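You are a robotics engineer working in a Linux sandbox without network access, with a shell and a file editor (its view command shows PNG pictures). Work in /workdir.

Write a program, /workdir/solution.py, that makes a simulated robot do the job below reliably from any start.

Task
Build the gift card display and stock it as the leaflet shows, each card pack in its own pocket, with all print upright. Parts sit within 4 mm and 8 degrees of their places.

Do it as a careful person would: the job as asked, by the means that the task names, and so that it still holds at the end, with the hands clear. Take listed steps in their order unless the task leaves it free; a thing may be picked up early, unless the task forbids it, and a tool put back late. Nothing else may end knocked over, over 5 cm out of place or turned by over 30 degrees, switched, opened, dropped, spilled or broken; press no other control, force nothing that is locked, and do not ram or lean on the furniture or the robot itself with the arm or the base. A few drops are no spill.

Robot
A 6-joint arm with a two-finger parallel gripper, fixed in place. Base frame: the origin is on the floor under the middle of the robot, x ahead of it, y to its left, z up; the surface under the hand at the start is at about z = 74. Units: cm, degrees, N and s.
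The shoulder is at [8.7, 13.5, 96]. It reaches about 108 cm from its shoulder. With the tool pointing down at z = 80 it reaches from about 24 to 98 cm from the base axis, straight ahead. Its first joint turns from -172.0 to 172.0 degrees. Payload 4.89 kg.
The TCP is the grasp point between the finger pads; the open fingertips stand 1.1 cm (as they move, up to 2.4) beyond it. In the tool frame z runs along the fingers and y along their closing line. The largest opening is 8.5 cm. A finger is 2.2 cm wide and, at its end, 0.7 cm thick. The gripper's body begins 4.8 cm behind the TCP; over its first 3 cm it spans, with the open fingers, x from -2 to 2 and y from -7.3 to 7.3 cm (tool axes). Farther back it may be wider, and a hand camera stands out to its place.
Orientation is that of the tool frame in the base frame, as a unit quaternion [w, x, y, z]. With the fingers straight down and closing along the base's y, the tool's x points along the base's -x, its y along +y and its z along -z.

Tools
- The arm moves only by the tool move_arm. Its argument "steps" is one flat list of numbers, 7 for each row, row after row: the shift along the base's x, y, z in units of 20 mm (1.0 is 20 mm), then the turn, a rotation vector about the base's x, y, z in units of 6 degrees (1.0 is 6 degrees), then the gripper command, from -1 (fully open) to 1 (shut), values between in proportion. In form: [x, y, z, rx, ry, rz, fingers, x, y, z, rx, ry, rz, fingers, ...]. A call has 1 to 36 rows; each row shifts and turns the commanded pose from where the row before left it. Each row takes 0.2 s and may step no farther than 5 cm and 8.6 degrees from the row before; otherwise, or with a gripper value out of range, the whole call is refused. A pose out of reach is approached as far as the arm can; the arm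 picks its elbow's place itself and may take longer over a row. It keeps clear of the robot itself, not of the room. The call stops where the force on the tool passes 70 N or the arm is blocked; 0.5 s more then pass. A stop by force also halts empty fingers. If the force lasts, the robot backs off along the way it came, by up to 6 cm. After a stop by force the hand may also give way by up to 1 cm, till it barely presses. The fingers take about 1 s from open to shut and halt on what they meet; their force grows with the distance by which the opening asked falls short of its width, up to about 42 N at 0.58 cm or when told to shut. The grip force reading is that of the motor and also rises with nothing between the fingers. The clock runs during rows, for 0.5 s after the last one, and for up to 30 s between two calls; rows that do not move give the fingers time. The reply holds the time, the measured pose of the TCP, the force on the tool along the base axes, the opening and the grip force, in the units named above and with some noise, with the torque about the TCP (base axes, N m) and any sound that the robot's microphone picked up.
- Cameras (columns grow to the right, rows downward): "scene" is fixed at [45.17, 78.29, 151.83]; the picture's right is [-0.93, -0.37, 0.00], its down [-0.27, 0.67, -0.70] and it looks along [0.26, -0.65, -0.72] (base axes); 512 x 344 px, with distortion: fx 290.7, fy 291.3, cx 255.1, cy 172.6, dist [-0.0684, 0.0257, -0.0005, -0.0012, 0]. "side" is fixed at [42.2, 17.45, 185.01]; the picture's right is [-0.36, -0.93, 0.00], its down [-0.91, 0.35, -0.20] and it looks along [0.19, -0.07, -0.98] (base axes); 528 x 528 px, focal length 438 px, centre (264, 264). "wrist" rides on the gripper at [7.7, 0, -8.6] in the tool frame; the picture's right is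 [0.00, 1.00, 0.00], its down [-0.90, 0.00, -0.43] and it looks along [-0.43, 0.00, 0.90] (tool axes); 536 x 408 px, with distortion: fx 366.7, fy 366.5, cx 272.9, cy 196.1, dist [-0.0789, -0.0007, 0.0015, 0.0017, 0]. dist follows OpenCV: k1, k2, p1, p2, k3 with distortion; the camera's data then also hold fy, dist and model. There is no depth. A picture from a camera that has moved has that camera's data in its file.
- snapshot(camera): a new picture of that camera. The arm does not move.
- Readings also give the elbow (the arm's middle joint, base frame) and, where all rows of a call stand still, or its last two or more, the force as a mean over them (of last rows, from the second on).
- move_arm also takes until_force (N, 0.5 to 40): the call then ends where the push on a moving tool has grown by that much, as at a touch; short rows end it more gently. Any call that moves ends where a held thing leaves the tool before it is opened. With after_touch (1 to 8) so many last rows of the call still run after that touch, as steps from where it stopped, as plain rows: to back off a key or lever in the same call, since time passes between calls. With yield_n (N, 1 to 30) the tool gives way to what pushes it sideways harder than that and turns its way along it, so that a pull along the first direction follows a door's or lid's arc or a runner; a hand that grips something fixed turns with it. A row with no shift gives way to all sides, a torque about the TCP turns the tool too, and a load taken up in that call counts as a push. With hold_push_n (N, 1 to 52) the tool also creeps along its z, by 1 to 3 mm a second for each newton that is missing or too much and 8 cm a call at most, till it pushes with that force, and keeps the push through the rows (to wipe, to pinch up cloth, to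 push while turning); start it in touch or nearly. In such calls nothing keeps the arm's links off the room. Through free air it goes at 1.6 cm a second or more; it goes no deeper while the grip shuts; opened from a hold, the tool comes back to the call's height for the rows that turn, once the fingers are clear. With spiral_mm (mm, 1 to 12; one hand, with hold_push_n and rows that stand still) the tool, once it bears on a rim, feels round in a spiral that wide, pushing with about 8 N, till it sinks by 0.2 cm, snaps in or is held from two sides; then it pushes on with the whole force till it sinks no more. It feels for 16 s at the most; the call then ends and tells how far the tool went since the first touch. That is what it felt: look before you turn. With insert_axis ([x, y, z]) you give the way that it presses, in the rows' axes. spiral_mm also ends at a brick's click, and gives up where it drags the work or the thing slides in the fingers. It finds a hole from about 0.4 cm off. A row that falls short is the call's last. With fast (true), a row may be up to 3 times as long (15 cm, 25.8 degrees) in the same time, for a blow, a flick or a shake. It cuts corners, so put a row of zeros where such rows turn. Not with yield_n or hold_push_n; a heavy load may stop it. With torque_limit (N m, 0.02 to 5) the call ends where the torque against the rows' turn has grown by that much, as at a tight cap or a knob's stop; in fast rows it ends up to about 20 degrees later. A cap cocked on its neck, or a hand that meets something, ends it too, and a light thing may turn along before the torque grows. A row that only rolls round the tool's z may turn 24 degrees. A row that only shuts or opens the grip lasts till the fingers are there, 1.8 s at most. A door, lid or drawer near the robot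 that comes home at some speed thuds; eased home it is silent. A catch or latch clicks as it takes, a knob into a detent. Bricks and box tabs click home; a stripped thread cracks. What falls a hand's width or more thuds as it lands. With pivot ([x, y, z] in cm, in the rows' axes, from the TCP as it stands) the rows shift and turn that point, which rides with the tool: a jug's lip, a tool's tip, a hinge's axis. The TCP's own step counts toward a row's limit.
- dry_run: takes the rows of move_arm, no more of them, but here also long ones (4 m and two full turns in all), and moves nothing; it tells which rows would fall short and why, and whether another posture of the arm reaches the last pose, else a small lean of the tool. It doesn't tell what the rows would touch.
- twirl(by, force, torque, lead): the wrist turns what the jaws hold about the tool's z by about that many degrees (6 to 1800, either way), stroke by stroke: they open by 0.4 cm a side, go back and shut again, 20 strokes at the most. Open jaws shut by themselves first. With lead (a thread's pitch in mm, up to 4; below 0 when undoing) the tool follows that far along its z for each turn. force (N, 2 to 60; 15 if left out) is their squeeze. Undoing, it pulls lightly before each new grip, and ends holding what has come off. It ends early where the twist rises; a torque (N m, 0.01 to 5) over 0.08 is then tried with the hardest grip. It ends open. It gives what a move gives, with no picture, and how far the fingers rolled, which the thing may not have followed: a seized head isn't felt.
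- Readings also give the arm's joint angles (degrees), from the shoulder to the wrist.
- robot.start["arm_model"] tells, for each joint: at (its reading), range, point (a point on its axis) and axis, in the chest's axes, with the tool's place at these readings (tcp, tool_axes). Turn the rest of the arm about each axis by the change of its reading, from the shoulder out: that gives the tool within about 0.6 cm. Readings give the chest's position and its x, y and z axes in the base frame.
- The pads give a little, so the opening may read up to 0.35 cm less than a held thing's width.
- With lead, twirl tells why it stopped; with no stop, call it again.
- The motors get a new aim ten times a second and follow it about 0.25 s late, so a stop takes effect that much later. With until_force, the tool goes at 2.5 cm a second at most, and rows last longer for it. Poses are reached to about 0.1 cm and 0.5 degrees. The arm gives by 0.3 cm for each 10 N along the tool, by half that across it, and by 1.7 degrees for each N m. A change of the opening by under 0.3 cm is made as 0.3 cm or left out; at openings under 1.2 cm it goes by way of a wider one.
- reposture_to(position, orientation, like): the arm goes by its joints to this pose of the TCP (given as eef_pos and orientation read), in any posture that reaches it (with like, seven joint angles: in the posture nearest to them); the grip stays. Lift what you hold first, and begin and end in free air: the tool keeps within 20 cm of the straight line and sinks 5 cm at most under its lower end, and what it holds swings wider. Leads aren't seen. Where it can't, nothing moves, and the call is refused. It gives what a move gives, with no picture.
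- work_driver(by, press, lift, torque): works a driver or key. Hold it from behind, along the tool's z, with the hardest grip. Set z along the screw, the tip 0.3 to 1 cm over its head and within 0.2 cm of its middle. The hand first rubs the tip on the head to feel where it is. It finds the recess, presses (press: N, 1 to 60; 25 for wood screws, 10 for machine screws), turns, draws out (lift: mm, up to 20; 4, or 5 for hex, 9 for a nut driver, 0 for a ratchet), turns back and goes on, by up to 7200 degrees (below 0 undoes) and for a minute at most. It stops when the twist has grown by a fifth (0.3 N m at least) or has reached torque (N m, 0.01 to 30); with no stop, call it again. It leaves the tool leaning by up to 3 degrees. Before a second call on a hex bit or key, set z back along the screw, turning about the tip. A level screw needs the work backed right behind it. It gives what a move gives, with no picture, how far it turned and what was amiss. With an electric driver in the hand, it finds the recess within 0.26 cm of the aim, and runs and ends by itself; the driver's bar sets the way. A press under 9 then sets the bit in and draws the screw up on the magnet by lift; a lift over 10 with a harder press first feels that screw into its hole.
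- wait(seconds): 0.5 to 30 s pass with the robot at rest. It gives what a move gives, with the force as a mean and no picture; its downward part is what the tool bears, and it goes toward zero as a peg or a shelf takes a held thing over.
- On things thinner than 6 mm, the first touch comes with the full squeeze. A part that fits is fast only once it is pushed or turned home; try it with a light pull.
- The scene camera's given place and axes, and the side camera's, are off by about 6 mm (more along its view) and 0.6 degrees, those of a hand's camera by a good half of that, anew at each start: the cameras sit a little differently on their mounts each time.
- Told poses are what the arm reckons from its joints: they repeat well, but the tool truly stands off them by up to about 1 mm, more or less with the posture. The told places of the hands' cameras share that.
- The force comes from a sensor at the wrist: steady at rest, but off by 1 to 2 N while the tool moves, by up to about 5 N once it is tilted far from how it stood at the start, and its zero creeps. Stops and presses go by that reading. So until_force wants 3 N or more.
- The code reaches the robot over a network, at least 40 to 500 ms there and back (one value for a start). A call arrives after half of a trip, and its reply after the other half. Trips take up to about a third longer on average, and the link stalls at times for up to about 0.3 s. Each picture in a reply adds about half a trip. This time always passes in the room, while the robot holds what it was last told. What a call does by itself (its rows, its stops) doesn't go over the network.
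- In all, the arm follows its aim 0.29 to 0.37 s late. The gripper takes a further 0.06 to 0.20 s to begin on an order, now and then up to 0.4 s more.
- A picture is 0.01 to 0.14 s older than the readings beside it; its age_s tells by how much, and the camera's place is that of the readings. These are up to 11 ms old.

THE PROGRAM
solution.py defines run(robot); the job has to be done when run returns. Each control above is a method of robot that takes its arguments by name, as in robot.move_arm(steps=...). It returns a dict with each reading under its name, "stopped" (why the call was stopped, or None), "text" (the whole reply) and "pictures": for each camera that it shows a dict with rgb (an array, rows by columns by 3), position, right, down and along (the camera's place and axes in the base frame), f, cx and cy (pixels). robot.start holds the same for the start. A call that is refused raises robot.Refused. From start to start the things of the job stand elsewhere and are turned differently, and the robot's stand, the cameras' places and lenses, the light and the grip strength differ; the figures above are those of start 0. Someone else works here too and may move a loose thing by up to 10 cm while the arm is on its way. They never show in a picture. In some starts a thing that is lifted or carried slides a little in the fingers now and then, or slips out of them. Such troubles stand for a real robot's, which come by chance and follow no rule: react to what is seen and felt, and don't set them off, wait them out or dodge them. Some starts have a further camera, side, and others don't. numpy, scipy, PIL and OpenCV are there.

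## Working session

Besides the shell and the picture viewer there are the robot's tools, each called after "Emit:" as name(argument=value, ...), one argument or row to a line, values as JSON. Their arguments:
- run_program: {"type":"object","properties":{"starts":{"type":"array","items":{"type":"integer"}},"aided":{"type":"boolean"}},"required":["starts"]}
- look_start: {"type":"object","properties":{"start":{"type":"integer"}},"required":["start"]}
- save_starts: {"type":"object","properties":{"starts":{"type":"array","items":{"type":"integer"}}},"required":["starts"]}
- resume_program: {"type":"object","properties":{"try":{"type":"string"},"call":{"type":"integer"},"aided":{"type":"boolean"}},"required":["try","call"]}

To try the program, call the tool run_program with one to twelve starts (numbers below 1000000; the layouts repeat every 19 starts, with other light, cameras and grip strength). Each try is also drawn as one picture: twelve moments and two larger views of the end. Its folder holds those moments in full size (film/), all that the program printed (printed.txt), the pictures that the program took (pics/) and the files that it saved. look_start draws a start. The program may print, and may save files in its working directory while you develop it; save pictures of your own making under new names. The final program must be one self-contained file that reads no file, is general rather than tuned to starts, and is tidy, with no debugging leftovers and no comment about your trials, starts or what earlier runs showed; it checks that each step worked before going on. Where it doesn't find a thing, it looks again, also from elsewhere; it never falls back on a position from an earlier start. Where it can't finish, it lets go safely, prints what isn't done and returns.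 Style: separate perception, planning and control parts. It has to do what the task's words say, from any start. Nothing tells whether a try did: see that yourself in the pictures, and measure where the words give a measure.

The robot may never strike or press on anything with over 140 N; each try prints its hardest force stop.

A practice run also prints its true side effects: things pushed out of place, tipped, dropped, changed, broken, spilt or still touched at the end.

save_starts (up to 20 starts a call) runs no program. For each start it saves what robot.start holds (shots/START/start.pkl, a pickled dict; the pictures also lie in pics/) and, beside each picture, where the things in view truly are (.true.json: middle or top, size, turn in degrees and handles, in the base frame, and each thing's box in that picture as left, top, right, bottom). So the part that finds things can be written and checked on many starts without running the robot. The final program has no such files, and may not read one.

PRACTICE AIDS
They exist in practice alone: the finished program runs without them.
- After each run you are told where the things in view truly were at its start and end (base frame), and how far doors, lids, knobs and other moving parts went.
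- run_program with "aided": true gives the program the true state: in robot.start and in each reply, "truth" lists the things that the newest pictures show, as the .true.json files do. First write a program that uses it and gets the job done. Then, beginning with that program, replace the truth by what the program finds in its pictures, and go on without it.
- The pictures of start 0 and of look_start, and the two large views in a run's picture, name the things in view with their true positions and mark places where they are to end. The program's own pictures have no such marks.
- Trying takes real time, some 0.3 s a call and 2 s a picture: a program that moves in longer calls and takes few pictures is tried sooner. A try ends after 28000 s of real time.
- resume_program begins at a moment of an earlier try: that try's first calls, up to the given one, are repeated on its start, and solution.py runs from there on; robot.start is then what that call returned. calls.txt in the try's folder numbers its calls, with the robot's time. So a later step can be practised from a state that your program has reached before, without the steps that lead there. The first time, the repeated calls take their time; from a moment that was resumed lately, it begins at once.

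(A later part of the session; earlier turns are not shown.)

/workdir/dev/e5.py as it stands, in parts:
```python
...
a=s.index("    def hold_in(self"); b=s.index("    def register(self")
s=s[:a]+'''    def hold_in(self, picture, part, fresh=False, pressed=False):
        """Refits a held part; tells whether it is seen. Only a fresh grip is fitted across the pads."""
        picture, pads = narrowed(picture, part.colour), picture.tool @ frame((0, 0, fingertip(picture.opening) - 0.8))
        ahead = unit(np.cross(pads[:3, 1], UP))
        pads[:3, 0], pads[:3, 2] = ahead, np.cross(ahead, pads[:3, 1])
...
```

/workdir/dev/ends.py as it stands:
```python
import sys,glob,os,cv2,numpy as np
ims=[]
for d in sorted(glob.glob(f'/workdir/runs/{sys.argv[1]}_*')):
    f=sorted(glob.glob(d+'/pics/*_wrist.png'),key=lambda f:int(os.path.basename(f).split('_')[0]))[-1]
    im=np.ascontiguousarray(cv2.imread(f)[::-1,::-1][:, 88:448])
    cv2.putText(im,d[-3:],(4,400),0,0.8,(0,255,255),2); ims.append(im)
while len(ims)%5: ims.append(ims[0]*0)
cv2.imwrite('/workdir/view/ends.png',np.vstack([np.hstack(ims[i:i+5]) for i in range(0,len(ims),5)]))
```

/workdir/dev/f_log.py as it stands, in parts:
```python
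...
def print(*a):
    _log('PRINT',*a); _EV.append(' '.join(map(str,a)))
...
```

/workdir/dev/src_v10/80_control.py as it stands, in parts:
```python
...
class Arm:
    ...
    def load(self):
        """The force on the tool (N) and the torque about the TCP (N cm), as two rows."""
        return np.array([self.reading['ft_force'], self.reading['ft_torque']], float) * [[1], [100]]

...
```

Emit:
run_program(
  starts=[160,161,162,163,164,165,166,167,168,169],
)

```text
start 160: the program ran to its end; ended at 975 s after 426 calls; force stops 0; side effects: none; picture: runs/031_start160/film.png
truly, at the start (base frame, cm): stepped side middle [67.0, -38.8, 81.9], turned -97.0 degrees; stepped side middle [72.0, -39.4, 81.9], turned -97.0 degrees; card shelf middle [38.0, 9.1, 75.6], turned 73.0 degrees; card shelf middle [53.2, 23.5, 75.6], turned -89.0 degrees; card shelf middle [58.6, 24.2, 75.6], turned 87.0 degrees; green card pack middle [60.6, -45.9, 76.7], turned -70.0 degrees; red card pack middle [87.7, -33.9, 76.7], turned -8.0 degrees; purple card pack middle [56.6, -27.3, 76.7], turned 4.0 degrees; pink card pack middle [58.4, -34.0, 76.7], turned 23.0 degrees; orange card pack middle [44.0, -43.4, 76.7], turned -29.0 degrees; blue card pack middle [35.2, -19.9, 76.7], turned 63.0 degrees; orange strip middle [71.2, 24.4, 76.8], turned -95.0 degrees; header sign middle [75.5, 24.0, 79.8], turned -95.0 degrees
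truly, at the end (base frame, cm): stepped side middle [58.3, 2.1, 82.1], turned 0.0 degrees; stepped side middle [58.3, -18.1, 82.1], turned 0.0 degrees; card shelf middle [52.8, -8.1, 78.8], turned -90.0 degrees; card shelf middle [57.6, -8.0, 82.0], turned 90.0 degrees; card shelf middle [62.4, -8.1, 85.2], turned -90.0 degrees; green card pack middle [52.8, -3.4, 81.1], turned 90.0 degrees; red card pack middle [52.8, -13.0, 81.1], turned 90.0 degrees; purple card pack middle [57.7, -3.3, 84.3], turned 90.0 degrees; pink card pack middle [57.6, -12.9, 84.3], turned 90.0 degrees; orange card pack middle [62.5, -3.2, 87.5], turned -90.0 degrees; blue card pack middle [62.5, -13.0, 87.5], turned 90.0 degrees; orange strip middle [49.1, -8.0, 77.0], turned -90.0 degrees; header sign middle [64.9, -8.0, 91.5], turned -90.0 degrees; display base middle [57.5, -8.0, 75.3], turned -90.0 degrees
Looking again, as the arm stopped on its way: stopped in row 15: the held thing left the tool; the commanded pose is now the measured one.
Looking again, as the shelf has moved.
Looking again, as the shelf has moved.
The display is built and stocked.

start 161: the program ran to its end; ended at 635 s after 336 calls; force stops 0; side effects: none; picture: runs/031_start161/film.png
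truly, at the start (base frame, cm): stepped side middle [86.3, -27.2, 81.9], turned -126.0 degrees; stepped side middle [90.4, -30.1, 81.9], turned -126.0 degrees; card shelf middle [61.3, 34.7, 75.6], turned -119.0 degrees; card shelf middle [74.0, 31.3, 75.6], turned -94.0 degrees; card shelf middle [53.1, 12.5, 75.6], turned 171.0 degrees; green card pack middle [86.9, -47.1, 76.7], turned -142.0 degrees; red card pack middle [56.9, -32.4, 76.7], turned -173.0 degrees; purple card pack middle [92.1, -13.0, 76.7], turned -113.0 degrees; pink card pack middle [59.9, -23.8, 76.7], turned 146.0 degrees; orange card pack middle [95.4, 0.2, 76.7], turned -77.0 degrees; blue card pack middle [69.3, -34.6, 76.7], turned 172.0 degrees; orange strip middle [82.5, 24.5, 76.8], turned -97.0 degrees; header sign middle [86.8, 23.9, 79.8], turned -97.0 degrees; display base middle [77.5, -3.0, 75.3], turned -90.0 degrees
truly, at the end (base frame, cm): stepped side middle [78.3, 7.1, 82.1], turned 0.0 degrees; stepped side middle [78.3, -13.1, 82.1], turned 0.0 degrees; card shelf middle [77.6, -3.0, 82.0], turned -90.0 degrees; card shelf middle [82.4, -2.9, 85.2], turned -90.0 degrees; card shelf middle [72.8, -2.9, 78.8], turned -90.0 degrees; green card pack middle [72.8, 1.8, 81.1], turned -90.0 degrees; red card pack middle [72.8, -7.8, 81.1], turned -90.0 degrees; purple card pack middle [77.6, 1.8, 84.3], turned -90.0 degrees; pink card pack middle [77.5, -7.9, 84.3], turned -90.0 degrees; orange card pack middle [82.4, 1.8, 87.5], turned 90.0 degrees; blue card pack middle [82.3, -7.8, 87.5], turned -90.0 degrees; orange strip middle [69.1, -3.0, 77.0], turned -90.0 degrees; header sign middle [85.1, -2.9, 91.5], turned -90.0 degrees; display base middle [77.5, -3.0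, 75.3], turned -90.0 degrees; sign rack middle [84.7, 24.2, 75.0], turned -98.0 degrees; side rack middle [88.3, -28.7, 75.0], turned -126.0 degrees
The display is built and stocked.

start 162: the program ran to its end; ended at 656 s after 351 calls; force stops 0; side effects: none; picture: runs/031_start162/film.png
truly, at the start (base frame, cm): stepped side middle [76.4, -32.1, 81.9], turned -94.0 degrees; stepped side middle [81.4, -32.5, 81.9], turned -94.0 degrees; card shelf middle [49.2, 15.2, 75.6], turned -110.0 degrees; card shelf middle [63.1, 25.7, 75.6], turned -104.0 degrees; card shelf middle [72.3, 25.0, 75.6], turned -85.0 degrees; green card pack middle [76.5, -20.3, 76.7], turned 166.0 degrees; red card pack middle [66.0, -21.4, 76.7], turned -154.0 degrees; purple card pack middle [54.4, -39.7, 76.7], turned -53.0 degrees; pink card pack middle [65.3, -32.4, 76.7], turned 92.0 degrees; orange card pack middle [79.5, -47.0, 76.7], turned 123.0 degrees; blue card pack middle [54.1, -23.4, 76.7], turned 110.0 degrees; orange strip middle [79.2, 28.8, 76.8], turned -96.0 degrees; header sign middle [83.5, 28.4, 79.8], turned -96.0 degrees; display base middle [67.5, -3.0, 75.3], turned -90.0 degrees; side rack middle [78.9, -32.3, 75.0], turned -94.0 degrees
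truly, at the end (base frame, cm): stepped side middle [68.3, 7.1, 82.1], turned 0.0 degrees; stepped side middle [68.3, -13.1, 82.1], turned 0.0 degrees; card shelf middle [62.8, -3.1, 78.8], turned 90.0 degrees; card shelf middle [67.6, -2.9, 82.0], turned -90.0 degrees; card shelf middle [72.3, -3.1, 85.2], turned -90.0 degrees; green card pack middle [62.8, 1.7, 81.1], turned -90.0 degrees; red card pack middle [62.8, -8.0, 81.1], turned -90.0 degrees; purple card pack middle [67.5, 2.0, 84.3], turned -90.0 degrees; pink card pack middle [67.6, -7.8, 84.3], turned 91.0 degrees; orange card pack middle [72.4, 1.8, 87.5], turned 90.0 degrees; blue card pack middle [72.3, -7.9, 87.5], turned 90.0 degrees; orange strip middle [59.1, -3.0, 77.0], turned -90.0 degrees; header sign middle [74.9, -3.0, 91.5], turned -90.0 degrees; display base middle [67.5, -3.0, 75.3], turned -90.0 degrees
The display is built and stocked.

start 163: the program ran to its end; ended at 826 s after 364 calls; force stops 0; side effects: none; picture: runs/031_start163/film.png
truly, at the start (base frame, cm): stepped side middle [75.7, -30.2, 81.9], turned -115.0 degrees; stepped side middle [80.3, -32.3, 81.9], turned -115.0 degrees; card shelf middle [47.2, 3.8, 75.6], turned 100.0 degrees; card shelf middle [59.2, 26.5, 75.6], turned -102.0 degrees; card shelf middle [68.3, 30.1, 75.6], turned -83.0 degrees; green card pack middle [68.5, -33.7, 76.7], turned 97.0 degrees; red card pack middle [59.1, -38.0, 76.7], turned -166.0 degrees; purple card pack middle [54.1, -21.0, 76.7], turned 0.0 degrees; pink card pack middle [41.7, -31.0, 76.7], turned 52.0 degrees; orange card pack middle [93.9, -32.6, 76.7], turned 35.0 degrees; blue card pack middle [68.8, -19.5, 76.7], turned 12.0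 degrees; orange strip middle [79.0, 26.9, 76.8], turned -76.0 degrees; header sign middle [83.2, 27.9, 79.8], turned -76.0 degrees
truly, at the end (base frame, cm): stepped side middle [68.3, 7.1, 82.1], turned 0.0 degrees; stepped side middle [68.3, -13.1, 82.1], turned 0.0 degrees; card shelf middle [62.8, -2.9, 78.8], turned -90.0 degrees; card shelf middle [67.6, -2.9, 82.0], turned -90.0 degrees; card shelf middle [72.4, -3.0, 85.2], turned -90.0 degrees; green card pack middle [62.8, 1.8, 81.1], turned -90.0 degrees; red card pack middle [62.8, -7.9, 81.1], turned -90.0 degrees; purple card pack middle [67.6, 1.9, 84.3], turned 90.0 degrees; pink card pack middle [67.7, -7.8, 84.3], turned 90.0 degrees; orange card pack middle [72.4, 1.8, 87.5], turned -90.0 degrees; blue card pack middle [72.4, -7.9, 87.5], turned 90.0 degrees; orange strip middle [59.1, -3.0, 77.0], turned -90.0 degrees; header sign middle [75.1, -2.9, 91.5], turned -90.0 degrees; display base middle [67.5, -3.0, 75.3], turned -90.0 degrees
Looking again, as the shelf has moved.
The display is built and stocked.

start 164: the program ran to its end; ended at 648 s after 354 calls; force stops 0; side effects: none; picture: runs/031_start164/film.png
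truly, at the start (base frame, cm): stepped side middle [89.7, -25.4, 81.9], turned -94.0 degrees; stepped side middle [94.6, -25.8, 81.9], turned -94.0 degrees; card shelf middle [55.8, 19.3, 75.6], turned -70.0 degrees; card shelf middle [72.6, 28.7, 75.6], turned -84.0 degrees; card shelf middle [81.6, 30.9, 75.6], turned -88.0 degrees; green card pack middle [73.3, -29.3, 76.7], turned -40.0 degrees; red card pack middle [55.3, -35.1, 76.7], turned -72.0 degrees; purple card pack middle [93.9, -8.1, 76.7], turned 64.0 degrees; pink card pack middle [65.8, -30.2, 76.7], turned -97.0 degrees; orange card pack middle [76.1, -22.4, 76.7], turned -177.0 degrees; blue card pack middle [56.6, -16.9, 76.7], turned 19.0 degrees; orange strip middle [89.7, 33.5, 76.8], turned -89.0 degrees; header sign middle [94.0, 33.6, 79.8], turned -89.0 degrees
truly, at the end (base frame, cm): stepped side middle [78.3, 12.1, 82.1], turned 0.0 degrees; stepped side middle [78.3, -8.1, 82.1], turned 0.0 degrees; card shelf middle [72.8, 1.9, 78.8], turned -90.0 degrees; card shelf middle [77.6, 1.9, 82.0], turned -90.0 degrees; card shelf middle [82.4, 2.1, 85.2], turned 90.0 degrees; green card pack middle [72.8, 6.8, 81.1], turned -90.0 degrees; red card pack middle [72.8, -2.9, 81.1], turned 90.0 degrees; purple card pack middle [77.6, 6.7, 84.3], turned 90.0 degrees; pink card pack middle [77.6, -2.9, 84.3], turned -90.0 degrees; orange card pack middle [82.5, 6.9, 87.5], turned -90.0 degrees; blue card pack middle [82.4, -2.7, 87.5], turned -90.0 degrees; orange strip middle [69.1, 2.0, 77.0], turned -90.0 degrees; header sign middle [85.1, 1.9, 91.5], turned -90.0 degrees; display base middle [77.5, 2.0, 75.3], turned -90.0 degrees
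The display is built and stocked.

start 165: the program ran to its end; ended at 999 s after 429 calls; force stops 0; side effects: none; picture: runs/031_start165/film.png
truly, at the start (base frame, cm): stepped side middle [86.4, -21.1, 81.9], turned -94.0 degrees; stepped side middle [91.3, -21.5, 81.9], turned -94.0 degrees; card shelf middle [54.4, 31.4, 75.6], turned -156.0 degrees; card shelf middle [69.5, 45.5, 75.6], turned -85.0 degrees; card shelf middle [77.2, 36.1, 75.6], turned -84.0 degrees; green card pack middle [77.4, -18.0, 76.7], turned -106.0 degrees; red card pack middle [49.5, 0.5, 76.7], turned -95.0 degrees; purple card pack middle [59.7, 1.5, 76.7], turned 98.0 degrees; pink card pack middle [77.8, -10.4, 76.7], turned 179.0 degrees; orange card pack middle [93.2, -36.6, 76.7], turned -141.0 degrees; blue card pack middle [70.1, -25.7, 76.7], turned -15.0 degrees; orange strip middle [88.2, 35.9, 76.8], turned -101.0 degrees; header sign middle [92.4, 35.1, 79.8], turned -101.0 degrees
truly, at the end (base frame, cm): stepped side middle [78.3, 17.1, 82.1], turned 0.0 degrees; stepped side middle [78.3, -3.1, 82.1], turned 0.0 degrees; card shelf middle [72.8, 6.9, 78.8], turned 90.0 degrees; card shelf middle [77.6, 7.0, 82.0], turned -90.0 degrees; card shelf middle [82.4, 7.0, 85.2], turned -90.0 degrees; green card pack middle [72.8, 11.8, 81.1], turned 90.0 degrees; red card pack middle [72.8, 2.1, 81.1], turned 90.0 degrees; purple card pack middle [77.6, 11.8, 84.3], turned 89.0 degrees; pink card pack middle [77.6, 2.2, 84.3], turned 90.0 degrees; orange card pack middle [82.4, 11.9, 87.5], turned 90.0 degrees; blue card pack middle [82.3, 2.2, 87.5], turned -90.0 degrees; orange strip middle [69.1, 7.0, 77.0], turned -90.0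 degrees; header sign middle [85.0, 7.0, 91.5], turned -90.0 degrees; display base middle [77.5, 7.0, 75.3], turned -90.0 degrees
Looking again, as the shelf has moved.
Looking again, as the arm stopped on its way: stopped in row 6: the held thing left the tool; the commanded pose is now the measured one.
Looking again, as the arm stopped on its way: stopped in row 14: the held thing left the tool; the commanded pose is now the measured one.
The display is built and stocked.

start 166: the program ran to its end; ended at 645 s after 352 calls; force stops 0; side effects: none; picture: runs/031_start166/film.png
truly, at the start (base frame, cm): stepped side middle [80.0, -36.1, 81.9], turned -64.0 degrees; stepped side middle [84.5, -33.9, 81.9], turned -64.0 degrees; card shelf middle [44.8, 11.5, 75.6], turned -123.0 degrees; card shelf middle [64.6, 28.9, 75.6], turned -69.0 degrees; card shelf middle [87.8, 1.8, 75.6], turned 91.0 degrees; green card pack middle [41.8, -28.6, 76.7], turned 46.0 degrees; red card pack middle [56.8, -22.5, 76.7], turned -110.0 degrees; purple card pack middle [42.3, -11.2, 76.7], turned -60.0 degrees; pink card pack middle [70.5, -47.0, 76.7], turned -84.0 degrees; orange card pack middle [70.2, -23.8, 76.7], turned 98.0 degrees; blue card pack middle [59.0, -45.4, 76.7], turned 87.0 degrees; orange strip middle [82.7, 28.6, 76.8], turned -89.0 degrees; header sign middle [87.0, 28.7, 79.8], turned -89.0 degrees; side rack middle [82.3, -35.0, 75.0], turned -64.0 degrees
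truly, at the end (base frame, cm): stepped side middle [68.3, 7.1, 82.1], turned 0.0 degrees; stepped side middle [68.3, -13.1, 82.1], turned 0.0 degrees; card shelf middle [62.8, -3.1, 78.8], turned 90.0 degrees; card shelf middle [67.6, -3.0, 82.0], turned -90.0 degrees; card shelf middle [72.4, -3.1, 85.2], turned 90.0 degrees; green card pack middle [62.9, 1.9, 81.1], turned -90.0 degrees; red card pack middle [62.8, -7.9, 81.1], turned 90.0 degrees; purple card pack middle [67.6, 1.8, 84.3], turned -90.0 degrees; pink card pack middle [67.5, -7.9, 84.3], turned -90.0 degrees; orange card pack middle [72.3, 1.8, 87.5], turned 90.0 degrees; blue card pack middle [72.4, -7.8, 87.5], turned -90.0 degrees; orange strip middle [59.1, -3.0, 77.0], turned -90.0 degrees; header sign middle [75.0, -3.0, 91.5], turned -90.0 degrees; display base middle [67.5, -3.0, 75.3], turned -90.0 degrees
The display is built and stocked.

start 167: the program ran to its end; ended at 684 s after 338 calls; force stops 0; side effects: none; picture: runs/031_start167/film.png
truly, at the start (base frame, cm): stepped side middle [75.5, -21.9, 81.9], turned -63.0 degrees; stepped side middle [80.0, -19.6, 81.9], turned -63.0 degrees; card shelf middle [48.9, 20.9, 75.6], turned -138.0 degrees; card shelf middle [68.2, 29.1, 75.6], turned -105.0 degrees; card shelf middle [76.4, 32.2, 75.6], turned -85.0 degrees; green card pack middle [53.7, -6.4, 76.7], turned -112.0 degrees; red card pack middle [61.4, -17.3, 76.7], turned -63.0 degrees; purple card pack middle [64.2, -45.5, 76.7], turned 105.0 degrees; pink card pack middle [88.1, 2.5, 76.7], turned 107.0 degrees; orange card pack middle [49.0, -16.2, 76.7], turned 16.0 degrees; blue card pack middle [55.7, -25.4, 76.7], turned 165.0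 degrees; orange strip middle [83.7, 34.8, 76.8], turned -92.0 degrees; header sign middle [88.1, 34.7, 79.8], turned -92.0 degrees; display base middle [72.5, 2.0, 75.3], turned -90.0 degrees
truly, at the end (base frame, cm): stepped side middle [73.3, 12.1, 82.1], turned 0.0 degrees; stepped side middle [73.3, -8.1, 82.1], turned 0.0 degrees; card shelf middle [67.8, 1.9, 78.8], turned 90.0 degrees; card shelf middle [72.5, 1.9, 82.0], turned 90.0 degrees; card shelf middle [77.4, 2.0, 85.2], turned 90.0 degrees; green card pack middle [67.7, 6.7, 81.1], turned -90.0 degrees; red card pack middle [67.8, -3.0, 81.1], turned 90.0 degrees; purple card pack middle [72.5, 6.7, 84.3], turned -90.0 degrees; pink card pack middle [72.5, -3.0, 84.3], turned -90.0 degrees; orange card pack middle [77.4, 6.8, 87.5], turned -90.0 degrees; blue card pack middle [77.4, -2.9, 87.5], turned -90.0 degrees; orange strip middle [64.1, 2.0, 77.0], turned -90.0 degrees; header sign middle [80.1, 2.0, 91.5], turned -90.0 degrees; display base middle [72.5, 2.0, 75.3], turned -90.0 degrees; side rack middle [77.7, -20.8, 75.0], turned -63.0 degrees
The display is built and stocked.

start 168: the program ran to its end; ended at 733 s after 360 calls; force stops 0; side effects: none; picture: runs/031_start168/film.png
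truly, at the start (base frame, cm): stepped side middle [80.8, -22.7, 81.9], turned -103.0 degrees; stepped side middle [85.7, -23.8, 81.9], turned -103.0 degrees; card shelf middle [62.4, 48.0, 75.6], turned 111.0 degrees; card shelf middle [58.2, 23.1, 75.6], turned -90.0 degrees; card shelf middle [75.9, 33.2, 75.6], turned 84.0 degrees; green card pack middle [64.3, -25.6, 76.7], turned 78.0 degrees; red card pack middle [55.6, -10.9, 76.7], turned 99.0 degrees; purple card pack middle [47.3, -13.0, 76.7], turned 163.0 degrees; pink card pack middle [72.1, -32.1, 76.7], turned -52.0 degrees; orange card pack middle [86.2, 5.8, 76.7], turned -77.0 degrees; blue card pack middle [72.1, -12.6, 76.7], turned 59.0 degrees; orange strip middle [87.1, 39.0, 76.8], turned -88.0 degrees; header sign middle [91.4, 39.2, 79.8], turned -88.0 degrees; display base middle [72.5, 7.0, 75.3], turned -90.0 degrees
truly, at the end (base frame, cm): stepped side middle [73.3, 17.1, 82.1], turned 0.0 degrees; stepped side middle [73.3, -3.1, 82.1], turned 0.0 degrees; card shelf middle [72.5, 7.0, 82.0], turned 90.0 degrees; card shelf middle [67.7, 7.0, 78.8], turned -90.0 degrees; card shelf middle [77.4, 7.0, 85.2], turned -90.0 degrees; green card pack middle [67.8, 11.8, 81.1], turned -90.0 degrees; red card pack middle [67.8, 2.2, 81.1], turned 90.0 degrees; purple card pack middle [72.5, 11.9, 84.3], turned 90.0 degrees; pink card pack middle [72.6, 2.2, 84.3], turned -90.0 degrees; orange card pack middle [77.3, 11.8, 87.5], turned -90.0 degrees; blue card pack middle [77.4, 2.1, 87.5], turned -90.0 degrees; orange strip middle [64.1, 7.0, 77.0], turned -90.0 degrees; header sign middle [79.9, 7.0, 91.5], turned -90.0 degrees; display base middle [72.5, 7.0, 75.3], turned -90.0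 degrees
The display is built and stocked.

start 169: the program ran to its end; ended at 701 s after 351 calls; force stops 0; side effects: none; picture: runs/031_start169/film.png
truly, at the start (base frame, cm): stepped side middle [77.0, -41.9, 81.9], turned -108.0 degrees; stepped side middle [81.8, -43.5, 81.9], turned -108.0 degrees; card shelf middle [46.5, 10.4, 75.6], turned 94.0 degrees; card shelf middle [58.0, 16.9, 75.6], turned -95.0 degrees; card shelf middle [66.3, 16.3, 75.6], turned -101.0 degrees; green card pack middle [63.3, -33.3, 76.7], turned 148.0 degrees; red card pack middle [80.5, -3.2, 76.7], turned -89.0 degrees; purple card pack middle [41.9, -36.3, 76.7], turned -90.0 degrees; pink card pack middle [78.4, -26.8, 76.7], turned -171.0 degrees; orange card pack middle [46.0, -24.0, 76.7], turned 126.0 degrees; blue card pack middle [74.2, -56.0, 76.7], turned -175.0 degrees; orange strip middle [74.5, 19.9, 76.8], turned -85.0 degrees; header sign middle [78.8, 20.3, 79.8], turned -85.0 degrees
truly, at the end (base frame, cm): stepped side middle [63.3, -2.9, 82.1], turned 0.0 degrees; stepped side middle [63.3, -23.1, 82.1], turned 0.0 degrees; card shelf middle [57.7, -13.1, 78.8], turned 90.0 degrees; card shelf middle [62.6, -13.1, 82.0], turned 90.0 degrees; card shelf middle [67.4, -13.1, 85.2], turned 90.0 degrees; green card pack middle [57.7, -8.2, 81.1], turned 90.0 degrees; red card pack middle [57.7, -17.8, 81.1], turned -90.0 degrees; purple card pack middle [62.6, -8.2, 84.3], turned -90.0 degrees; pink card pack middle [62.6, -17.9, 84.3], turned 90.0 degrees; orange card pack middle [67.3, -8.2, 87.5], turned 90.0 degrees; blue card pack middle [67.3, -17.8, 87.5], turned 90.0 degrees; orange strip middle [54.1, -13.0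, 77.0], turned -90.0 degrees; header sign middle [69.9, -13.0, 91.5], turned -90.0 degrees; display base middle [62.5, -13.0, 75.3], turned -90.0 degrees
The display is built and stocked.
```

```bash
cd /workdir/dev && python ends.py 031 && python -c "
import cv2
im=cv2.imread('/workdir/view/ends.png'); cv2.imwrite('/workdir/view/ends.png',cv2.resize(im,None,fx=0.75,fy=0.75,interpolation=cv2.INTER_AREA))"
```

```text
(no output)
```

View /workdir/view/ends.png

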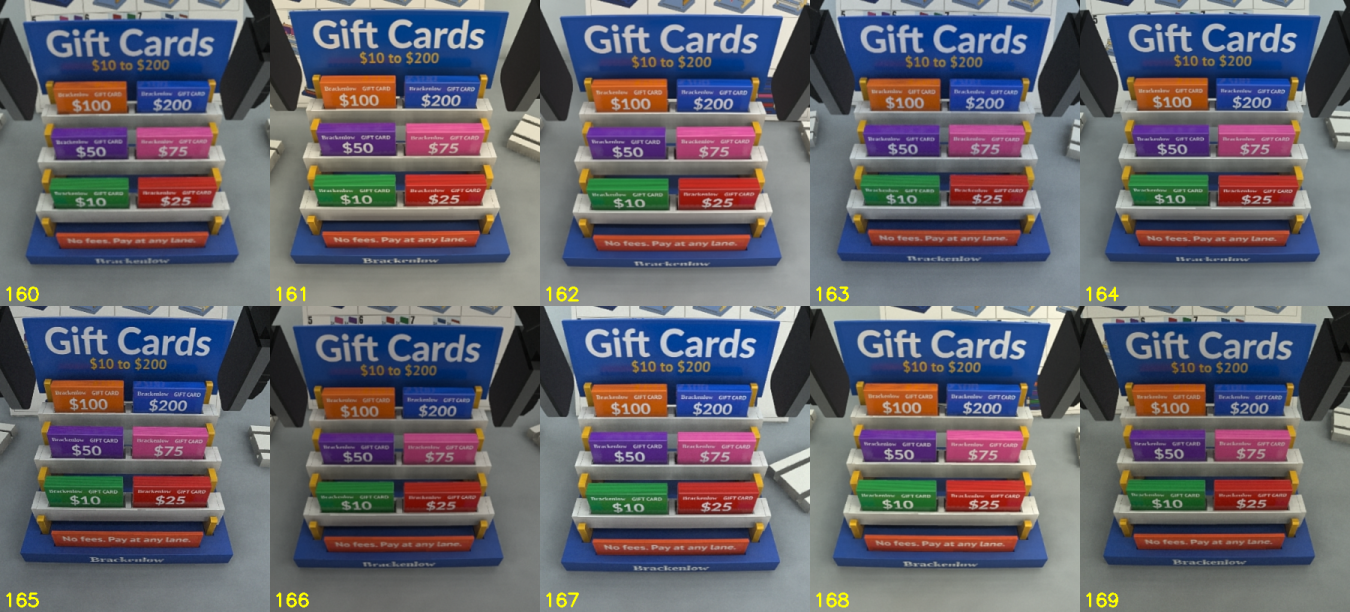

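Emit:
run_program(
  starts=[170,171,172,173,174,175,176,177,178,179],
)

```text
start 170: the program ran to its end; ended at 726 s after 351 calls; force stops 0; side effects: none; picture: runs/032_start170/film.png
truly, at the start (base frame, cm): stepped side middle [79.1, -19.6, 81.9], turned -106.0 degrees; stepped side middle [83.9, -20.9, 81.9], turned -106.0 degrees; card shelf middle [49.4, 5.9, 75.6], turned -70.0 degrees; card shelf middle [55.9, 45.9, 75.6], turned 66.0 degrees; card shelf middle [67.1, 32.6, 75.6], turned -103.0 degrees; green card pack middle [47.0, -8.7, 76.7], turned 13.0 degrees; red card pack middle [65.4, -29.0, 76.7], turned 167.0 degrees; purple card pack middle [82.5, 5.8, 76.7], turned -124.0 degrees; pink card pack middle [69.0, -21.1, 76.7], turned -171.0 degrees; orange card pack middle [58.0, -11.5, 76.7], turned 177.0 degrees; blue card pack middle [45.9, -15.9, 76.7], turned 178.0 degrees; orange strip middle [80.6, 39.2, 76.8], turned -102.0 degrees; header sign middle [84.8, 38.3, 79.8], turned -102.0 degrees
truly, at the end (base frame, cm): stepped side middle [68.3, 17.1, 82.1], turned 0.0 degrees; stepped side middle [68.3, -3.1, 82.1], turned 0.0 degrees; card shelf middle [62.8, 6.9, 78.8], turned -90.0 degrees; card shelf middle [67.6, 7.1, 82.0], turned 90.0 degrees; card shelf middle [72.4, 6.9, 85.2], turned 90.0 degrees; green card pack middle [62.8, 11.6, 81.1], turned 90.0 degrees; red card pack middle [62.8, 2.0, 81.1], turned -90.0 degrees; purple card pack middle [67.6, 11.8, 84.3], turned -90.0 degrees; pink card pack middle [67.6, 2.3, 84.3], turned -90.0 degrees; orange card pack middle [72.4, 11.6, 87.5], turned -90.0 degrees; blue card pack middle [72.4, 2.0, 87.5], turned -90.0 degrees; orange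 strip middle [59.1, 7.0, 77.0], turned -90.0 degrees; header sign middle [75.0, 6.9, 91.5], turned -90.0 degrees; display base middle [67.5, 7.0, 75.3], turned -90.0 degrees
Looking again, as the shelf has moved.
The display is built and stocked.

start 171: the program ran to its end; ended at 652 s after 349 calls; force stops 0; side effects: none; picture: runs/032_start171/film.png
truly, at the start (base frame, cm): stepped side middle [82.2, -21.1, 81.9], turned -90.0 degrees; stepped side middle [87.2, -21.1, 81.9], turned -90.0 degrees; card shelf middle [49.7, 15.5, 75.6], turned 137.0 degrees; card shelf middle [59.9, 42.6, 75.6], turned -89.0 degrees; card shelf middle [72.6, 38.7, 75.6], turned 127.0 degrees; green card pack middle [90.4, -7.6, 76.7], turned -47.0 degrees; red card pack middle [67.6, -25.5, 76.7], turned -79.0 degrees; purple card pack middle [71.5, -38.3, 76.7], turned 85.0 degrees; pink card pack middle [61.3, -27.4, 76.7], turned 122.0 degrees; orange card pack middle [79.1, -33.1, 76.7], turned -162.0 degrees; blue card pack middle [54.0, -14.4, 76.7], turned -13.0 degrees; orange strip middle [86.0, 38.3, 76.8], turned -90.0 degrees; header sign middle [90.3, 38.3, 79.8], turned -90.0 degrees
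truly, at the end (base frame, cm): stepped side middle [73.3, 17.1, 82.1], turned 0.0 degrees; stepped side middle [73.3, -3.1, 82.1], turned 0.0 degrees; card shelf middle [67.8, 7.0, 78.8], turned 90.0 degrees; card shelf middle [72.6, 7.0, 82.0], turned 90.0 degrees; card shelf middle [77.4, 6.9, 85.2], turned 90.0 degrees; green card pack middle [67.8, 11.8, 81.1], turned 90.0 degrees; red card pack middle [67.8, 2.2, 81.1], turned 90.0 degrees; purple card pack middle [72.6, 11.7, 84.3], turned 90.0 degrees; pink card pack middle [72.6, 2.1, 84.3], turned -90.0 degrees; orange card pack middle [77.4, 11.8, 87.5], turned 90.0 degrees; blue card pack middle [77.4, 2.0, 87.5], turned 90.0 degrees; orange strip middle [64.1, 7.0, 77.0], turned -90.0 degrees; header sign middle [79.9, 7.0, 91.5], turned -90.0 degrees; display base middle [72.5, 7.0, 75.3], turned -90.0 degrees
The display is built and stocked.

start 172: the program ran to its end; ended at 652 s after 344 calls; force stops 0; side effects: none; picture: runs/032_start172/film.png
truly, at the start (base frame, cm): stepped side middle [76.7, -25.8, 81.9], turned -99.0 degrees; stepped side middle [81.6, -26.6, 81.9], turned -99.0 degrees; card shelf middle [56.1, 10.0, 75.6], turned -100.0 degrees; card shelf middle [68.6, 29.0, 75.6], turned -87.0 degrees; card shelf middle [76.6, 24.4, 75.6], turned -100.0 degrees; green card pack middle [68.8, -42.8, 76.7], turned 151.0 degrees; red card pack middle [88.8, -2.4, 76.7], turned 76.0 degrees; purple card pack middle [55.4, -14.4, 76.7], turned -97.0 degrees; pink card pack middle [58.8, -37.0, 76.7], turned -112.0 degrees; orange card pack middle [69.0, -21.6, 76.7], turned -98.0 degrees; blue card pack middle [79.5, -45.8, 76.7], turned -122.0 degrees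; orange strip middle [85.0, 23.3, 76.8], turned -98.0 degrees; header sign middle [89.2, 22.8, 79.8], turned -98.0 degrees; display base middle [72.5, -3.0, 75.3], turned -90.0 degrees; sign rack middle [87.2, 23.0, 75.0], turned -98.0 degrees
truly, at the end (base frame, cm): stepped side middle [73.3, 7.1, 82.1], turned 0.0 degrees; stepped side middle [73.3, -13.1, 82.1], turned 0.0 degrees; card shelf middle [67.8, -3.1, 78.8], turned 90.0 degrees; card shelf middle [72.6, -3.0, 82.0], turned -90.0 degrees; card shelf middle [77.4, -3.1, 85.2], turned 90.0 degrees; green card pack middle [67.9, 1.8, 81.1], turned 90.0 degrees; red card pack middle [67.8, -7.9, 81.1], turned -90.0 degrees; purple card pack middle [72.5, 1.8, 84.3], turned 90.0 degrees; pink card pack middle [72.6, -7.9, 84.3], turned 90.0 degrees; orange card pack middle [77.4, 1.8, 87.5], turned 90.0 degrees; blue card pack middle [77.4, -7.8, 87.5], turned 90.0 degrees; orange strip middle [64.1, -3.0, 77.0], turned -90.0 degrees; header sign middle [79.9, -3.1, 91.5], turned -90.0 degrees; display base middle [72.5, -3.0, 75.3], turned -90.0 degrees; side rack middle [79.2, -26.2, 75.0], turned -99.0 degrees
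The display is built and stocked.

start 173: the program ran to its end; ended at 1023 s after 477 calls; force stops 0; side effects: none; picture: runs/032_start173/film.png
truly, at the start (base frame, cm): stepped side middle [91.0, -24.0, 81.9], turned -105.0 degrees; stepped side middle [95.8, -25.3, 81.9], turned -105.0 degrees; card shelf middle [55.1, 30.8, 75.6], turned -150.0 degrees; card shelf middle [60.1, 8.1, 75.6], turned -103.0 degrees; card shelf middle [73.1, 33.5, 75.6], turned -73.0 degrees; green card pack middle [78.0, -11.5, 76.7], turned -151.0 degrees; red card pack middle [93.4, 16.3, 76.7], turned -113.0 degrees; purple card pack middle [59.0, -8.8, 76.7], turned 122.0 degrees; pink card pack middle [77.3, -20.3, 76.7], turned 105.0 degrees; orange card pack middle [90.2, -9.3, 76.7], turned -98.0 degrees; blue card pack middle [49.2, -27.4, 76.7], turned 98.0 degrees; orange strip middle [90.4, 39.7, 76.8], turned -86.0 degrees; header sign middle [94.7, 40.0, 79.8], turned -86.0 degrees
truly, at the end (base frame, cm): stepped side middle [78.3, 17.1, 82.1], turned 0.0 degrees; stepped side middle [78.3, -3.1, 82.1], turned 0.0 degrees; card shelf middle [72.8, 7.1, 78.8], turned -90.0 degrees; card shelf middle [82.3, 3.3, 82.6], turned -90.0 degrees; card shelf middle [77.6, 7.0, 82.0], turned -90.0 degrees; green card pack middle [72.8, 11.9, 81.1], turned -90.0 degrees; red card pack middle [72.8, 2.3, 81.1], turned 89.0 degrees; purple card pack middle [77.6, 11.8, 84.3], turned -90.0 degrees; pink card pack middle [77.6, 2.2, 84.3], turned -90.0 degrees; orange card pack middle [90.2, -9.3, 76.7], turned -98.0 degrees; blue card pack middle [49.2, -27.4, 76.7], turned 98.0 degrees; orange strip middle [69.1, 7.0, 77.0], turned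 -90.0 degrees; header sign middle [85.2, 7.0, 91.5], turned -90.0 degrees; display base middle [77.5, 7.0, 75.3], turned -90.0 degrees
Looking again, as the arm stopped on its way: stopped in row 6: the held thing left the tool; the commanded pose is now the measured one.
Looking again, as the arm stopped on its way: stopped in row 7: the held thing left the tool; the commanded pose is now the measured one.
Looking again, as the shelf 3 is not in its seat.
Stopped, as all attempts are used up. Not done: shelf 3, orange pack, blue pack.

start 174: the program ran to its end; ended at 747 s after 354 calls; force stops 0; side effects: none; picture: runs/032_start174/film.png
truly, at the start (base frame, cm): stepped side middle [70.6, -42.3, 81.9], turned -73.0 degrees; stepped side middle [75.4, -40.8, 81.9], turned -73.0 degrees; card shelf middle [40.2, 16.3, 75.6], turned -98.0 degrees; card shelf middle [55.0, 16.0, 75.6], turned -125.0 degrees; card shelf middle [66.0, 20.5, 75.6], turned -88.0 degrees; green card pack middle [62.3, -30.9, 76.7], turned 123.0 degrees; red card pack middle [91.2, -35.7, 76.7], turned 79.0 degrees; purple card pack middle [76.6, -21.3, 76.7], turned 78.0 degrees; pink card pack middle [33.0, -36.6, 76.7], turned 136.0 degrees; orange card pack middle [53.1, -34.6, 76.7], turned 3.0 degrees; blue card pack middle [60.9, -53.2, 76.7], turned -28.0 degrees; orange strip middle [73.2, 18.6, 76.8], turned -73.0 degrees; header sign middle [77.3, 19.9, 79.8], turned -73.0 degrees
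truly, at the end (base frame, cm): stepped side middle [63.3, 2.1, 82.1], turned 0.0 degrees; stepped side middle [63.3, -18.1, 82.1], turned 0.0 degrees; card shelf middle [57.8, -8.1, 78.8], turned 90.0 degrees; card shelf middle [62.6, -8.0, 82.0], turned 90.0 degrees; card shelf middle [67.4, -7.9, 85.2], turned 90.0 degrees; green card pack middle [57.8, -3.2, 81.1], turned 91.0 degrees; red card pack middle [57.7, -13.0, 81.1], turned 90.0 degrees; purple card pack middle [62.6, -3.2, 84.3], turned -90.0 degrees; pink card pack middle [62.6, -12.8, 84.3], turned 90.0 degrees; orange card pack middle [67.4, -3.1, 87.5], turned 90.0 degrees; blue card pack middle [67.4, -12.7, 87.5], turned -90.0 degrees; orange strip middle [54.1, -8.0, 77.0], turned -90.0 degrees; header sign middle [70.0, -8.0, 91.5], turned -90.0 degrees; display base middle [62.5, -8.0, 75.3], turned -90.0 degrees
The display is built and stocked.

start 175: the program ran to its end; ended at 728 s after 385 calls; force stops 0; side effects: none; picture: runs/032_start175/film.png
truly, at the start (base frame, cm): stepped side middle [90.9, -39.3, 81.9], turned -84.0 degrees; stepped side middle [95.9, -38.7, 81.9], turned -84.0 degrees; card shelf middle [56.9, 24.2, 75.6], turned 67.0 degrees; card shelf middle [73.0, 25.3, 75.6], turned 92.0 degrees; card shelf middle [82.8, 17.5, 75.6], turned -93.0 degrees; green card pack middle [56.1, -29.0, 76.7], turned 98.0 degrees; red card pack middle [73.9, -37.4, 76.7], turned 4.0 degrees; purple card pack middle [94.1, -10.6, 76.7], turned -16.0 degrees; pink card pack middle [76.7, -51.8, 76.7], turned -107.0 degrees; orange card pack middle [71.6, -27.9, 76.7], turned -128.0 degrees; blue card pack middle [61.0, -42.1, 76.7], turned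 -4.0 degrees; orange strip middle [90.2, 19.9, 76.8], turned -96.0 degrees; header sign middle [94.5, 19.5, 79.8], turned -96.0 degrees
truly, at the end (base frame, cm): stepped side middle [78.3, 2.1, 82.1], turned 0.0 degrees; stepped side middle [78.3, -18.1, 82.1], turned 0.0 degrees; card shelf middle [72.8, -8.0, 78.8], turned -90.0 degrees; card shelf middle [77.6, -8.0, 82.0], turned -90.0 degrees; card shelf middle [82.4, -8.1, 85.2], turned 90.0 degrees; green card pack middle [72.8, -3.1, 81.1], turned -90.0 degrees; red card pack middle [72.9, -12.7, 81.1], turned -90.0 degrees; purple card pack middle [77.7, -3.2, 84.3], turned 90.0 degrees; pink card pack middle [77.6, -12.8, 84.3], turned 90.0 degrees; orange card pack middle [82.4, -3.2, 87.5], turned 90.0 degrees; blue card pack middle [82.5, -13.0, 87.5], turned 90.0 degrees; orange strip middle [69.1, -8.0, 77.0], turned -90.0 degrees; header sign middle [85.1, -8.0, 91.5], turned -90.0 degrees; display base middle [77.5, -8.0, 75.3], turned -90.0 degrees
Looking again, as the green pack has moved.
The display is built and stocked.

start 176: the program ran to its end; ended at 628 s after 354 calls; force stops 0; side effects: none; picture: runs/032_start176/film.png
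truly, at the start (base frame, cm): stepped side middle [62.7, -21.9, 81.9], turned -104.0 degrees; stepped side middle [67.6, -23.1, 81.9], turned -104.0 degrees; card shelf middle [48.9, 38.4, 75.6], turned -113.0 degrees; card shelf middle [59.0, 32.9, 75.6], turned -92.0 degrees; card shelf middle [65.6, 35.4, 75.6], turned -97.0 degrees; green card pack middle [48.1, -32.6, 76.7], turned 155.0 degrees; red card pack middle [48.0, 10.6, 76.7], turned -50.0 degrees; purple card pack middle [58.8, -42.1, 76.7], turned 61.0 degrees; pink card pack middle [75.7, -35.9, 76.7], turned -61.0 degrees; orange card pack middle [67.6, -43.2, 76.7], turned -136.0 degrees; blue card pack middle [45.0, -6.9, 76.7], turned 107.0 degrees; orange strip middle [72.0, 33.8, 76.8], turned -92.0 degrees; header sign middle [76.4, 33.6, 79.8], turned -92.0 degrees; display base middle [62.5, 2.0, 75.3], turned -90.0 degrees; side rack middle [65.1, -22.5, 75.0], turned -104.0 degrees; leaflet middle [84.2, -6.9, 87.3], turned -92.0 degrees
truly, at the end (base frame, cm): stepped side middle [63.3, 12.1, 82.1], turned 0.0 degrees; stepped side middle [63.3, -8.1, 82.1], turned 0.0 degrees; card shelf middle [57.8, 1.9, 78.8], turned 90.0 degrees; card shelf middle [62.6, 2.0, 82.0], turned -90.0 degrees; card shelf middle [67.4, 2.0, 85.2], turned 90.0 degrees; green card pack middle [57.9, 6.7, 81.1], turned -90.0 degrees; red card pack middle [57.8, -2.9, 81.1], turned -90.0 degrees; purple card pack middle [62.6, 6.9, 84.3], turned -90.0 degrees; pink card pack middle [62.6, -2.9, 84.3], turned 90.0 degrees; orange card pack middle [67.4, 6.9, 87.5], turned 90.0 degrees; blue card pack middle [67.4, -2.9, 87.5], turned -90.0 degrees; orange strip middle [54.1, 2.0, 77.0], turned -90.0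 degrees; header sign middle [70.2, 2.0, 91.5], turned -90.0 degrees; display base middle [62.5, 2.0, 75.3], turned -90.0 degrees; side rack middle [65.1, -22.5, 75.0], turned -104.0 degrees; leaflet middle [84.2, -6.9, 87.3], turned -92.0 degrees
The display is built and stocked.

start 177: the program ran to its end; ended at 634 s after 353 calls; force stops 0; side effects: none; picture: runs/032_start177/film.png
truly, at the start (base frame, cm): stepped side middle [75.0, -34.3, 81.9], turned -98.0 degrees; stepped side middle [79.9, -34.9, 81.9], turned -98.0 degrees; card shelf middle [57.7, 26.0, 75.6], turned 93.0 degrees; card shelf middle [66.1, 17.7, 75.6], turned -89.0 degrees; card shelf middle [71.7, 20.6, 75.6], turned -90.0 degrees; green card pack middle [89.8, -48.3, 76.7], turned -141.0 degrees; red card pack middle [72.3, -53.9, 76.7], turned -169.0 degrees; purple card pack middle [46.9, -0.7, 76.7], turned -137.0 degrees; pink card pack middle [38.8, -18.5, 76.7], turned 17.0 degrees; orange card pack middle [63.1, -37.7, 76.7], turned -15.0 degrees; blue card pack middle [52.5, -38.1, 76.7], turned -166.0 degrees; orange strip middle [79.1, 19.3, 76.8], turned -78.0 degrees; header sign middle [83.3, 20.2, 79.8], turned -78.0 degrees; display base middle [67.5, -8.0, 75.3], turned -90.0 degrees; side rack middle [77.4, -34.6, 75.0], turned -98.0 degrees
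truly, at the end (base frame, cm): stepped side middle [68.3, 2.1, 82.1], turned 0.0 degrees; stepped side middle [68.3, -18.1, 82.1], turned 0.0 degrees; card shelf middle [62.8, -8.0, 78.8], turned 90.0 degrees; card shelf middle [67.6, -8.1, 82.0], turned -90.0 degrees; card shelf middle [72.4, -8.1, 85.2], turned -90.0 degrees; green card pack middle [62.8, -3.1, 81.1], turned 90.0 degrees; red card pack middle [62.8, -12.9, 81.1], turned 90.0 degrees; purple card pack middle [67.6, -3.3, 84.3], turned 90.0 degrees; pink card pack middle [67.6, -12.9, 84.3], turned -90.0 degrees; orange card pack middle [72.5, -3.3, 87.5], turned -90.0 degrees; blue card pack middle [72.4, -12.9, 87.5], turned 90.0 degrees; orange strip middle [59.1, -8.0, 77.0], turned -90.0 degrees; header sign middle [75.1, -8.1, 91.5], turned -90.0 degrees; display base middle [67.5, -8.0, 75.3], turned -90.0 degrees; side rack middle [77.4, -34.6, 75.0], turned -98.0 degrees; leaflet middle [93.9, -15.0, 87.3], turned -90.0 degrees
The display is built and stocked.

start 178: the program ran to its end; ended at 648 s after 347 calls; force stops 0; side effects: none; picture: runs/032_start178/film.png
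truly, at the start (base frame, cm): stepped side middle [69.5, -30.6, 81.9], turned -110.0 degrees; stepped side middle [74.2, -32.3, 81.9], turned -110.0 degrees; card shelf middle [43.5, 9.5, 75.6], turned -60.0 degrees; card shelf middle [55.7, 23.7, 75.6], turned -88.0 degrees; card shelf middle [67.9, 27.1, 75.6], turned -95.0 degrees; green card pack middle [85.8, -35.1, 76.7], turned -112.0 degrees; red card pack middle [78.0, -12.4, 76.7], turned 87.0 degrees; purple card pack middle [53.2, -39.1, 76.7], turned -146.0 degrees; pink card pack middle [68.7, -46.1, 76.7], turned 22.0 degrees; orange card pack middle [76.0, 0.5, 76.7], turned 84.0 degrees; blue card pack middle [57.0, -28.4, 76.7], turned 33.0 degrees; orange strip middle [74.6, 18.4, 76.8], turned -91.0 degrees; header sign middle [78.9, 18.4, 79.8], turned -91.0 degrees; display base middle [62.5, -3.0, 75.3], turned -90.0 degrees; side rack middle [71.9, -31.4, 75.0], turned -110.0 degrees; leaflet middle [94.9, -5.1, 87.3], turned -87.0 degrees
truly, at the end (base frame, cm): stepped side middle [63.3, 7.1, 82.1], turned 0.0 degrees; stepped side middle [63.3, -13.1, 82.1], turned 0.0 degrees; card shelf middle [57.8, -3.1, 78.8], turned -90.0 degrees; card shelf middle [62.6, -2.9, 82.0], turned 90.0 degrees; card shelf middle [67.4, -3.1, 85.2], turned 90.0 degrees; green card pack middle [57.9, 1.7, 81.1], turned -90.0 degrees; red card pack middle [57.9, -8.0, 81.1], turned 90.0 degrees; purple card pack middle [62.7, 1.9, 84.3], turned -90.0 degrees; pink card pack middle [62.6, -7.8, 84.3], turned 90.0 degrees; orange card pack middle [67.4, 1.7, 87.5], turned 90.0 degrees; blue card pack middle [67.4, -7.8, 87.5], turned -90.0 degrees; orange strip middle [54.1, -3.0, 77.0], turned -90.0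 degrees; header sign middle [70.1, -3.1, 91.5], turned -90.0 degrees; display base middle [62.5, -3.0, 75.3], turned -90.0 degrees; sign rack middle [77.1, 18.4, 75.0], turned -91.0 degrees; side rack middle [71.9, -31.4, 75.0], turned -110.0 degrees
The display is built and stocked.

start 179: the program ran to its end; ended at 690 s after 371 calls; force stops 0; side effects: none; picture: runs/032_start179/film.png
truly, at the start (base frame, cm): stepped side middle [67.0, -38.8, 81.9], turned -97.0 degrees; stepped side middle [72.0, -39.4, 81.9], turned -97.0 degrees; card shelf middle [38.0, 9.1, 75.6], turned 73.0 degrees; card shelf middle [53.2, 23.5, 75.6], turned -89.0 degrees; card shelf middle [58.6, 24.2, 75.6], turned 87.0 degrees; green card pack middle [60.6, -45.9, 76.7], turned -70.0 degrees; red card pack middle [87.7, -33.9, 76.7], turned -7.0 degrees; purple card pack middle [56.6, -27.3, 76.7], turned 4.0 degrees; pink card pack middle [58.4, -34.0, 76.7], turned 23.0 degrees; orange card pack middle [44.0, -43.4, 76.7], turned -29.0 degrees; blue card pack middle [35.2, -19.9, 76.7], turned 63.0 degrees; orange strip middle [71.2, 24.4, 76.8], turned -94.0 degrees; header sign middle [75.5, 24.0, 79.8], turned -94.0 degrees; display base middle [57.5, -8.0, 75.3], turned -90.0 degrees; leaflet middle [90.1, -9.2, 87.3], turned -87.0 degrees; sign rack middle [73.4, 24.2, 75.0], turned -94.0 degrees
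truly, at the end (base frame, cm): stepped side middle [58.3, 2.1, 82.1], turned 0.0 degrees; stepped side middle [58.3, -18.1, 82.1], turned 0.0 degrees; card shelf middle [52.8, -8.1, 78.8], turned -90.0 degrees; card shelf middle [57.6, -8.0, 82.0], turned -90.0 degrees; card shelf middle [62.4, -8.1, 85.2], turned -90.0 degrees; green card pack middle [52.8, -3.2, 81.1], turned -90.0 degrees; red card pack middle [52.8, -13.0, 81.1], turned 90.0 degrees; purple card pack middle [57.6, -3.2, 84.3], turned -90.0 degrees; pink card pack middle [57.6, -12.8, 84.3], turned -90.0 degrees; orange card pack middle [62.4, -3.2, 87.5], turned -90.0 degrees; blue card pack middle [62.4, -12.9, 87.5], turned -90.0 degrees; orange strip middle [49.1, -8.0, 77.0], turned -90.0 degrees; header sign middle [65.1, -8.1, 91.5], turned -90.0 degrees; display base middle [57.5, -8.0, 75.3], turned -90.0 degrees
Looking again, as the arm stopped on its way: stopped in row 6: the held thing left the tool; the commanded pose is now the measured one.
The display is built and stocked.
```

```bash
cd /workdir/runs/032_start173 && python - <<'EOF'
import json,glob,os,numpy as np
fs=sorted(glob.glob('pics/*_wrist.json'),key=lambda f:int(os.path.basename(f).split('_')[0]))
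for i,f in enumerate(fs):
    d=json.load(open(f)); p=np.array(d['position']); a=np.array(d['along'])
    hit=p+a*(76-p[2])/a[2]
    if 46<=i<80: print(i,os.path.basename(f)[:-11],*np.round(p).astype(int),'>',*np.round(hit[:2]).astype(int),end=' | ')
EOF
```

```text
46 164 53 7 103 > 81 7 | 47 166 77 14 113 > 73 34 | 48 169 55 25 113 > 73 34 | 49 171 60 48 113 > 73 34 | 50 174 75 26 93 > 73 34 | 51 177 75 26 89 > 74 32 | 52 181 76 26 88 > 74 32 | 53 184 78 -1 101 > 77 11 | 54 186 78 -1 99 > 77 10 | 55 190 78 -1 93 > 78 7 | 56 197 54 7 106 > 84 7 | 57 200 58 17 94 > 56 11 | 58 203 57 14 92 > 56 9 | 59 207 57 11 90 > 55 7 | 60 209 43 39 91 > 85 39 | 61 212 43 39 89 > 80 39 | 62 215 43 39 88 > 77 39 | 63 221 63 23 117 > 54 43 | 64 224 42 28 117 > 60 41 | 65 226 43 49 117 > 60 35 | 66 228 56 50 101 > 56 33 | 67 231 56 47 99 > 56 31 | 68 235 56 44 99 > 56 28 | 69 239 82 19 99 > 82 -14 | 70 241 82 19 97 > 82 -11 | 71 244 82 19 90 > 82 -2 | 72 251 56 7 108 > 88 7 | 73 253 62 -8 108 > 86 12 | 74 255 62 22 108 > 86 2 | 75 259 53 7 103 > 81 7 | 76 262 79 -12 113 > 82 7 | 77 264 63 5 113 > 83 7 | 78 266 76 25 113 > 82 7 | 79 268 34 -1 135 > 44 -2 | 
```

```bash
cd /workdir/runs/032_start173 && python - <<'EOF'
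import cv2,numpy as np
ims=[]
for n in (235,239,241,244,251,264):
    im=np.ascontiguousarray(cv2.imread(f'pics/{n}_wrist.png')[::-1,::-1]); cv2.putText(im,str(n),(4,400),0,0.8,(0,255,255),2); ims.append(im)
cv2.imwrite('/workdir/view/a.png',np.vstack([np.hstack(ims[i:i+3]) for i in range(0,6,3)]))
EOF
```

```text
(no output)
```

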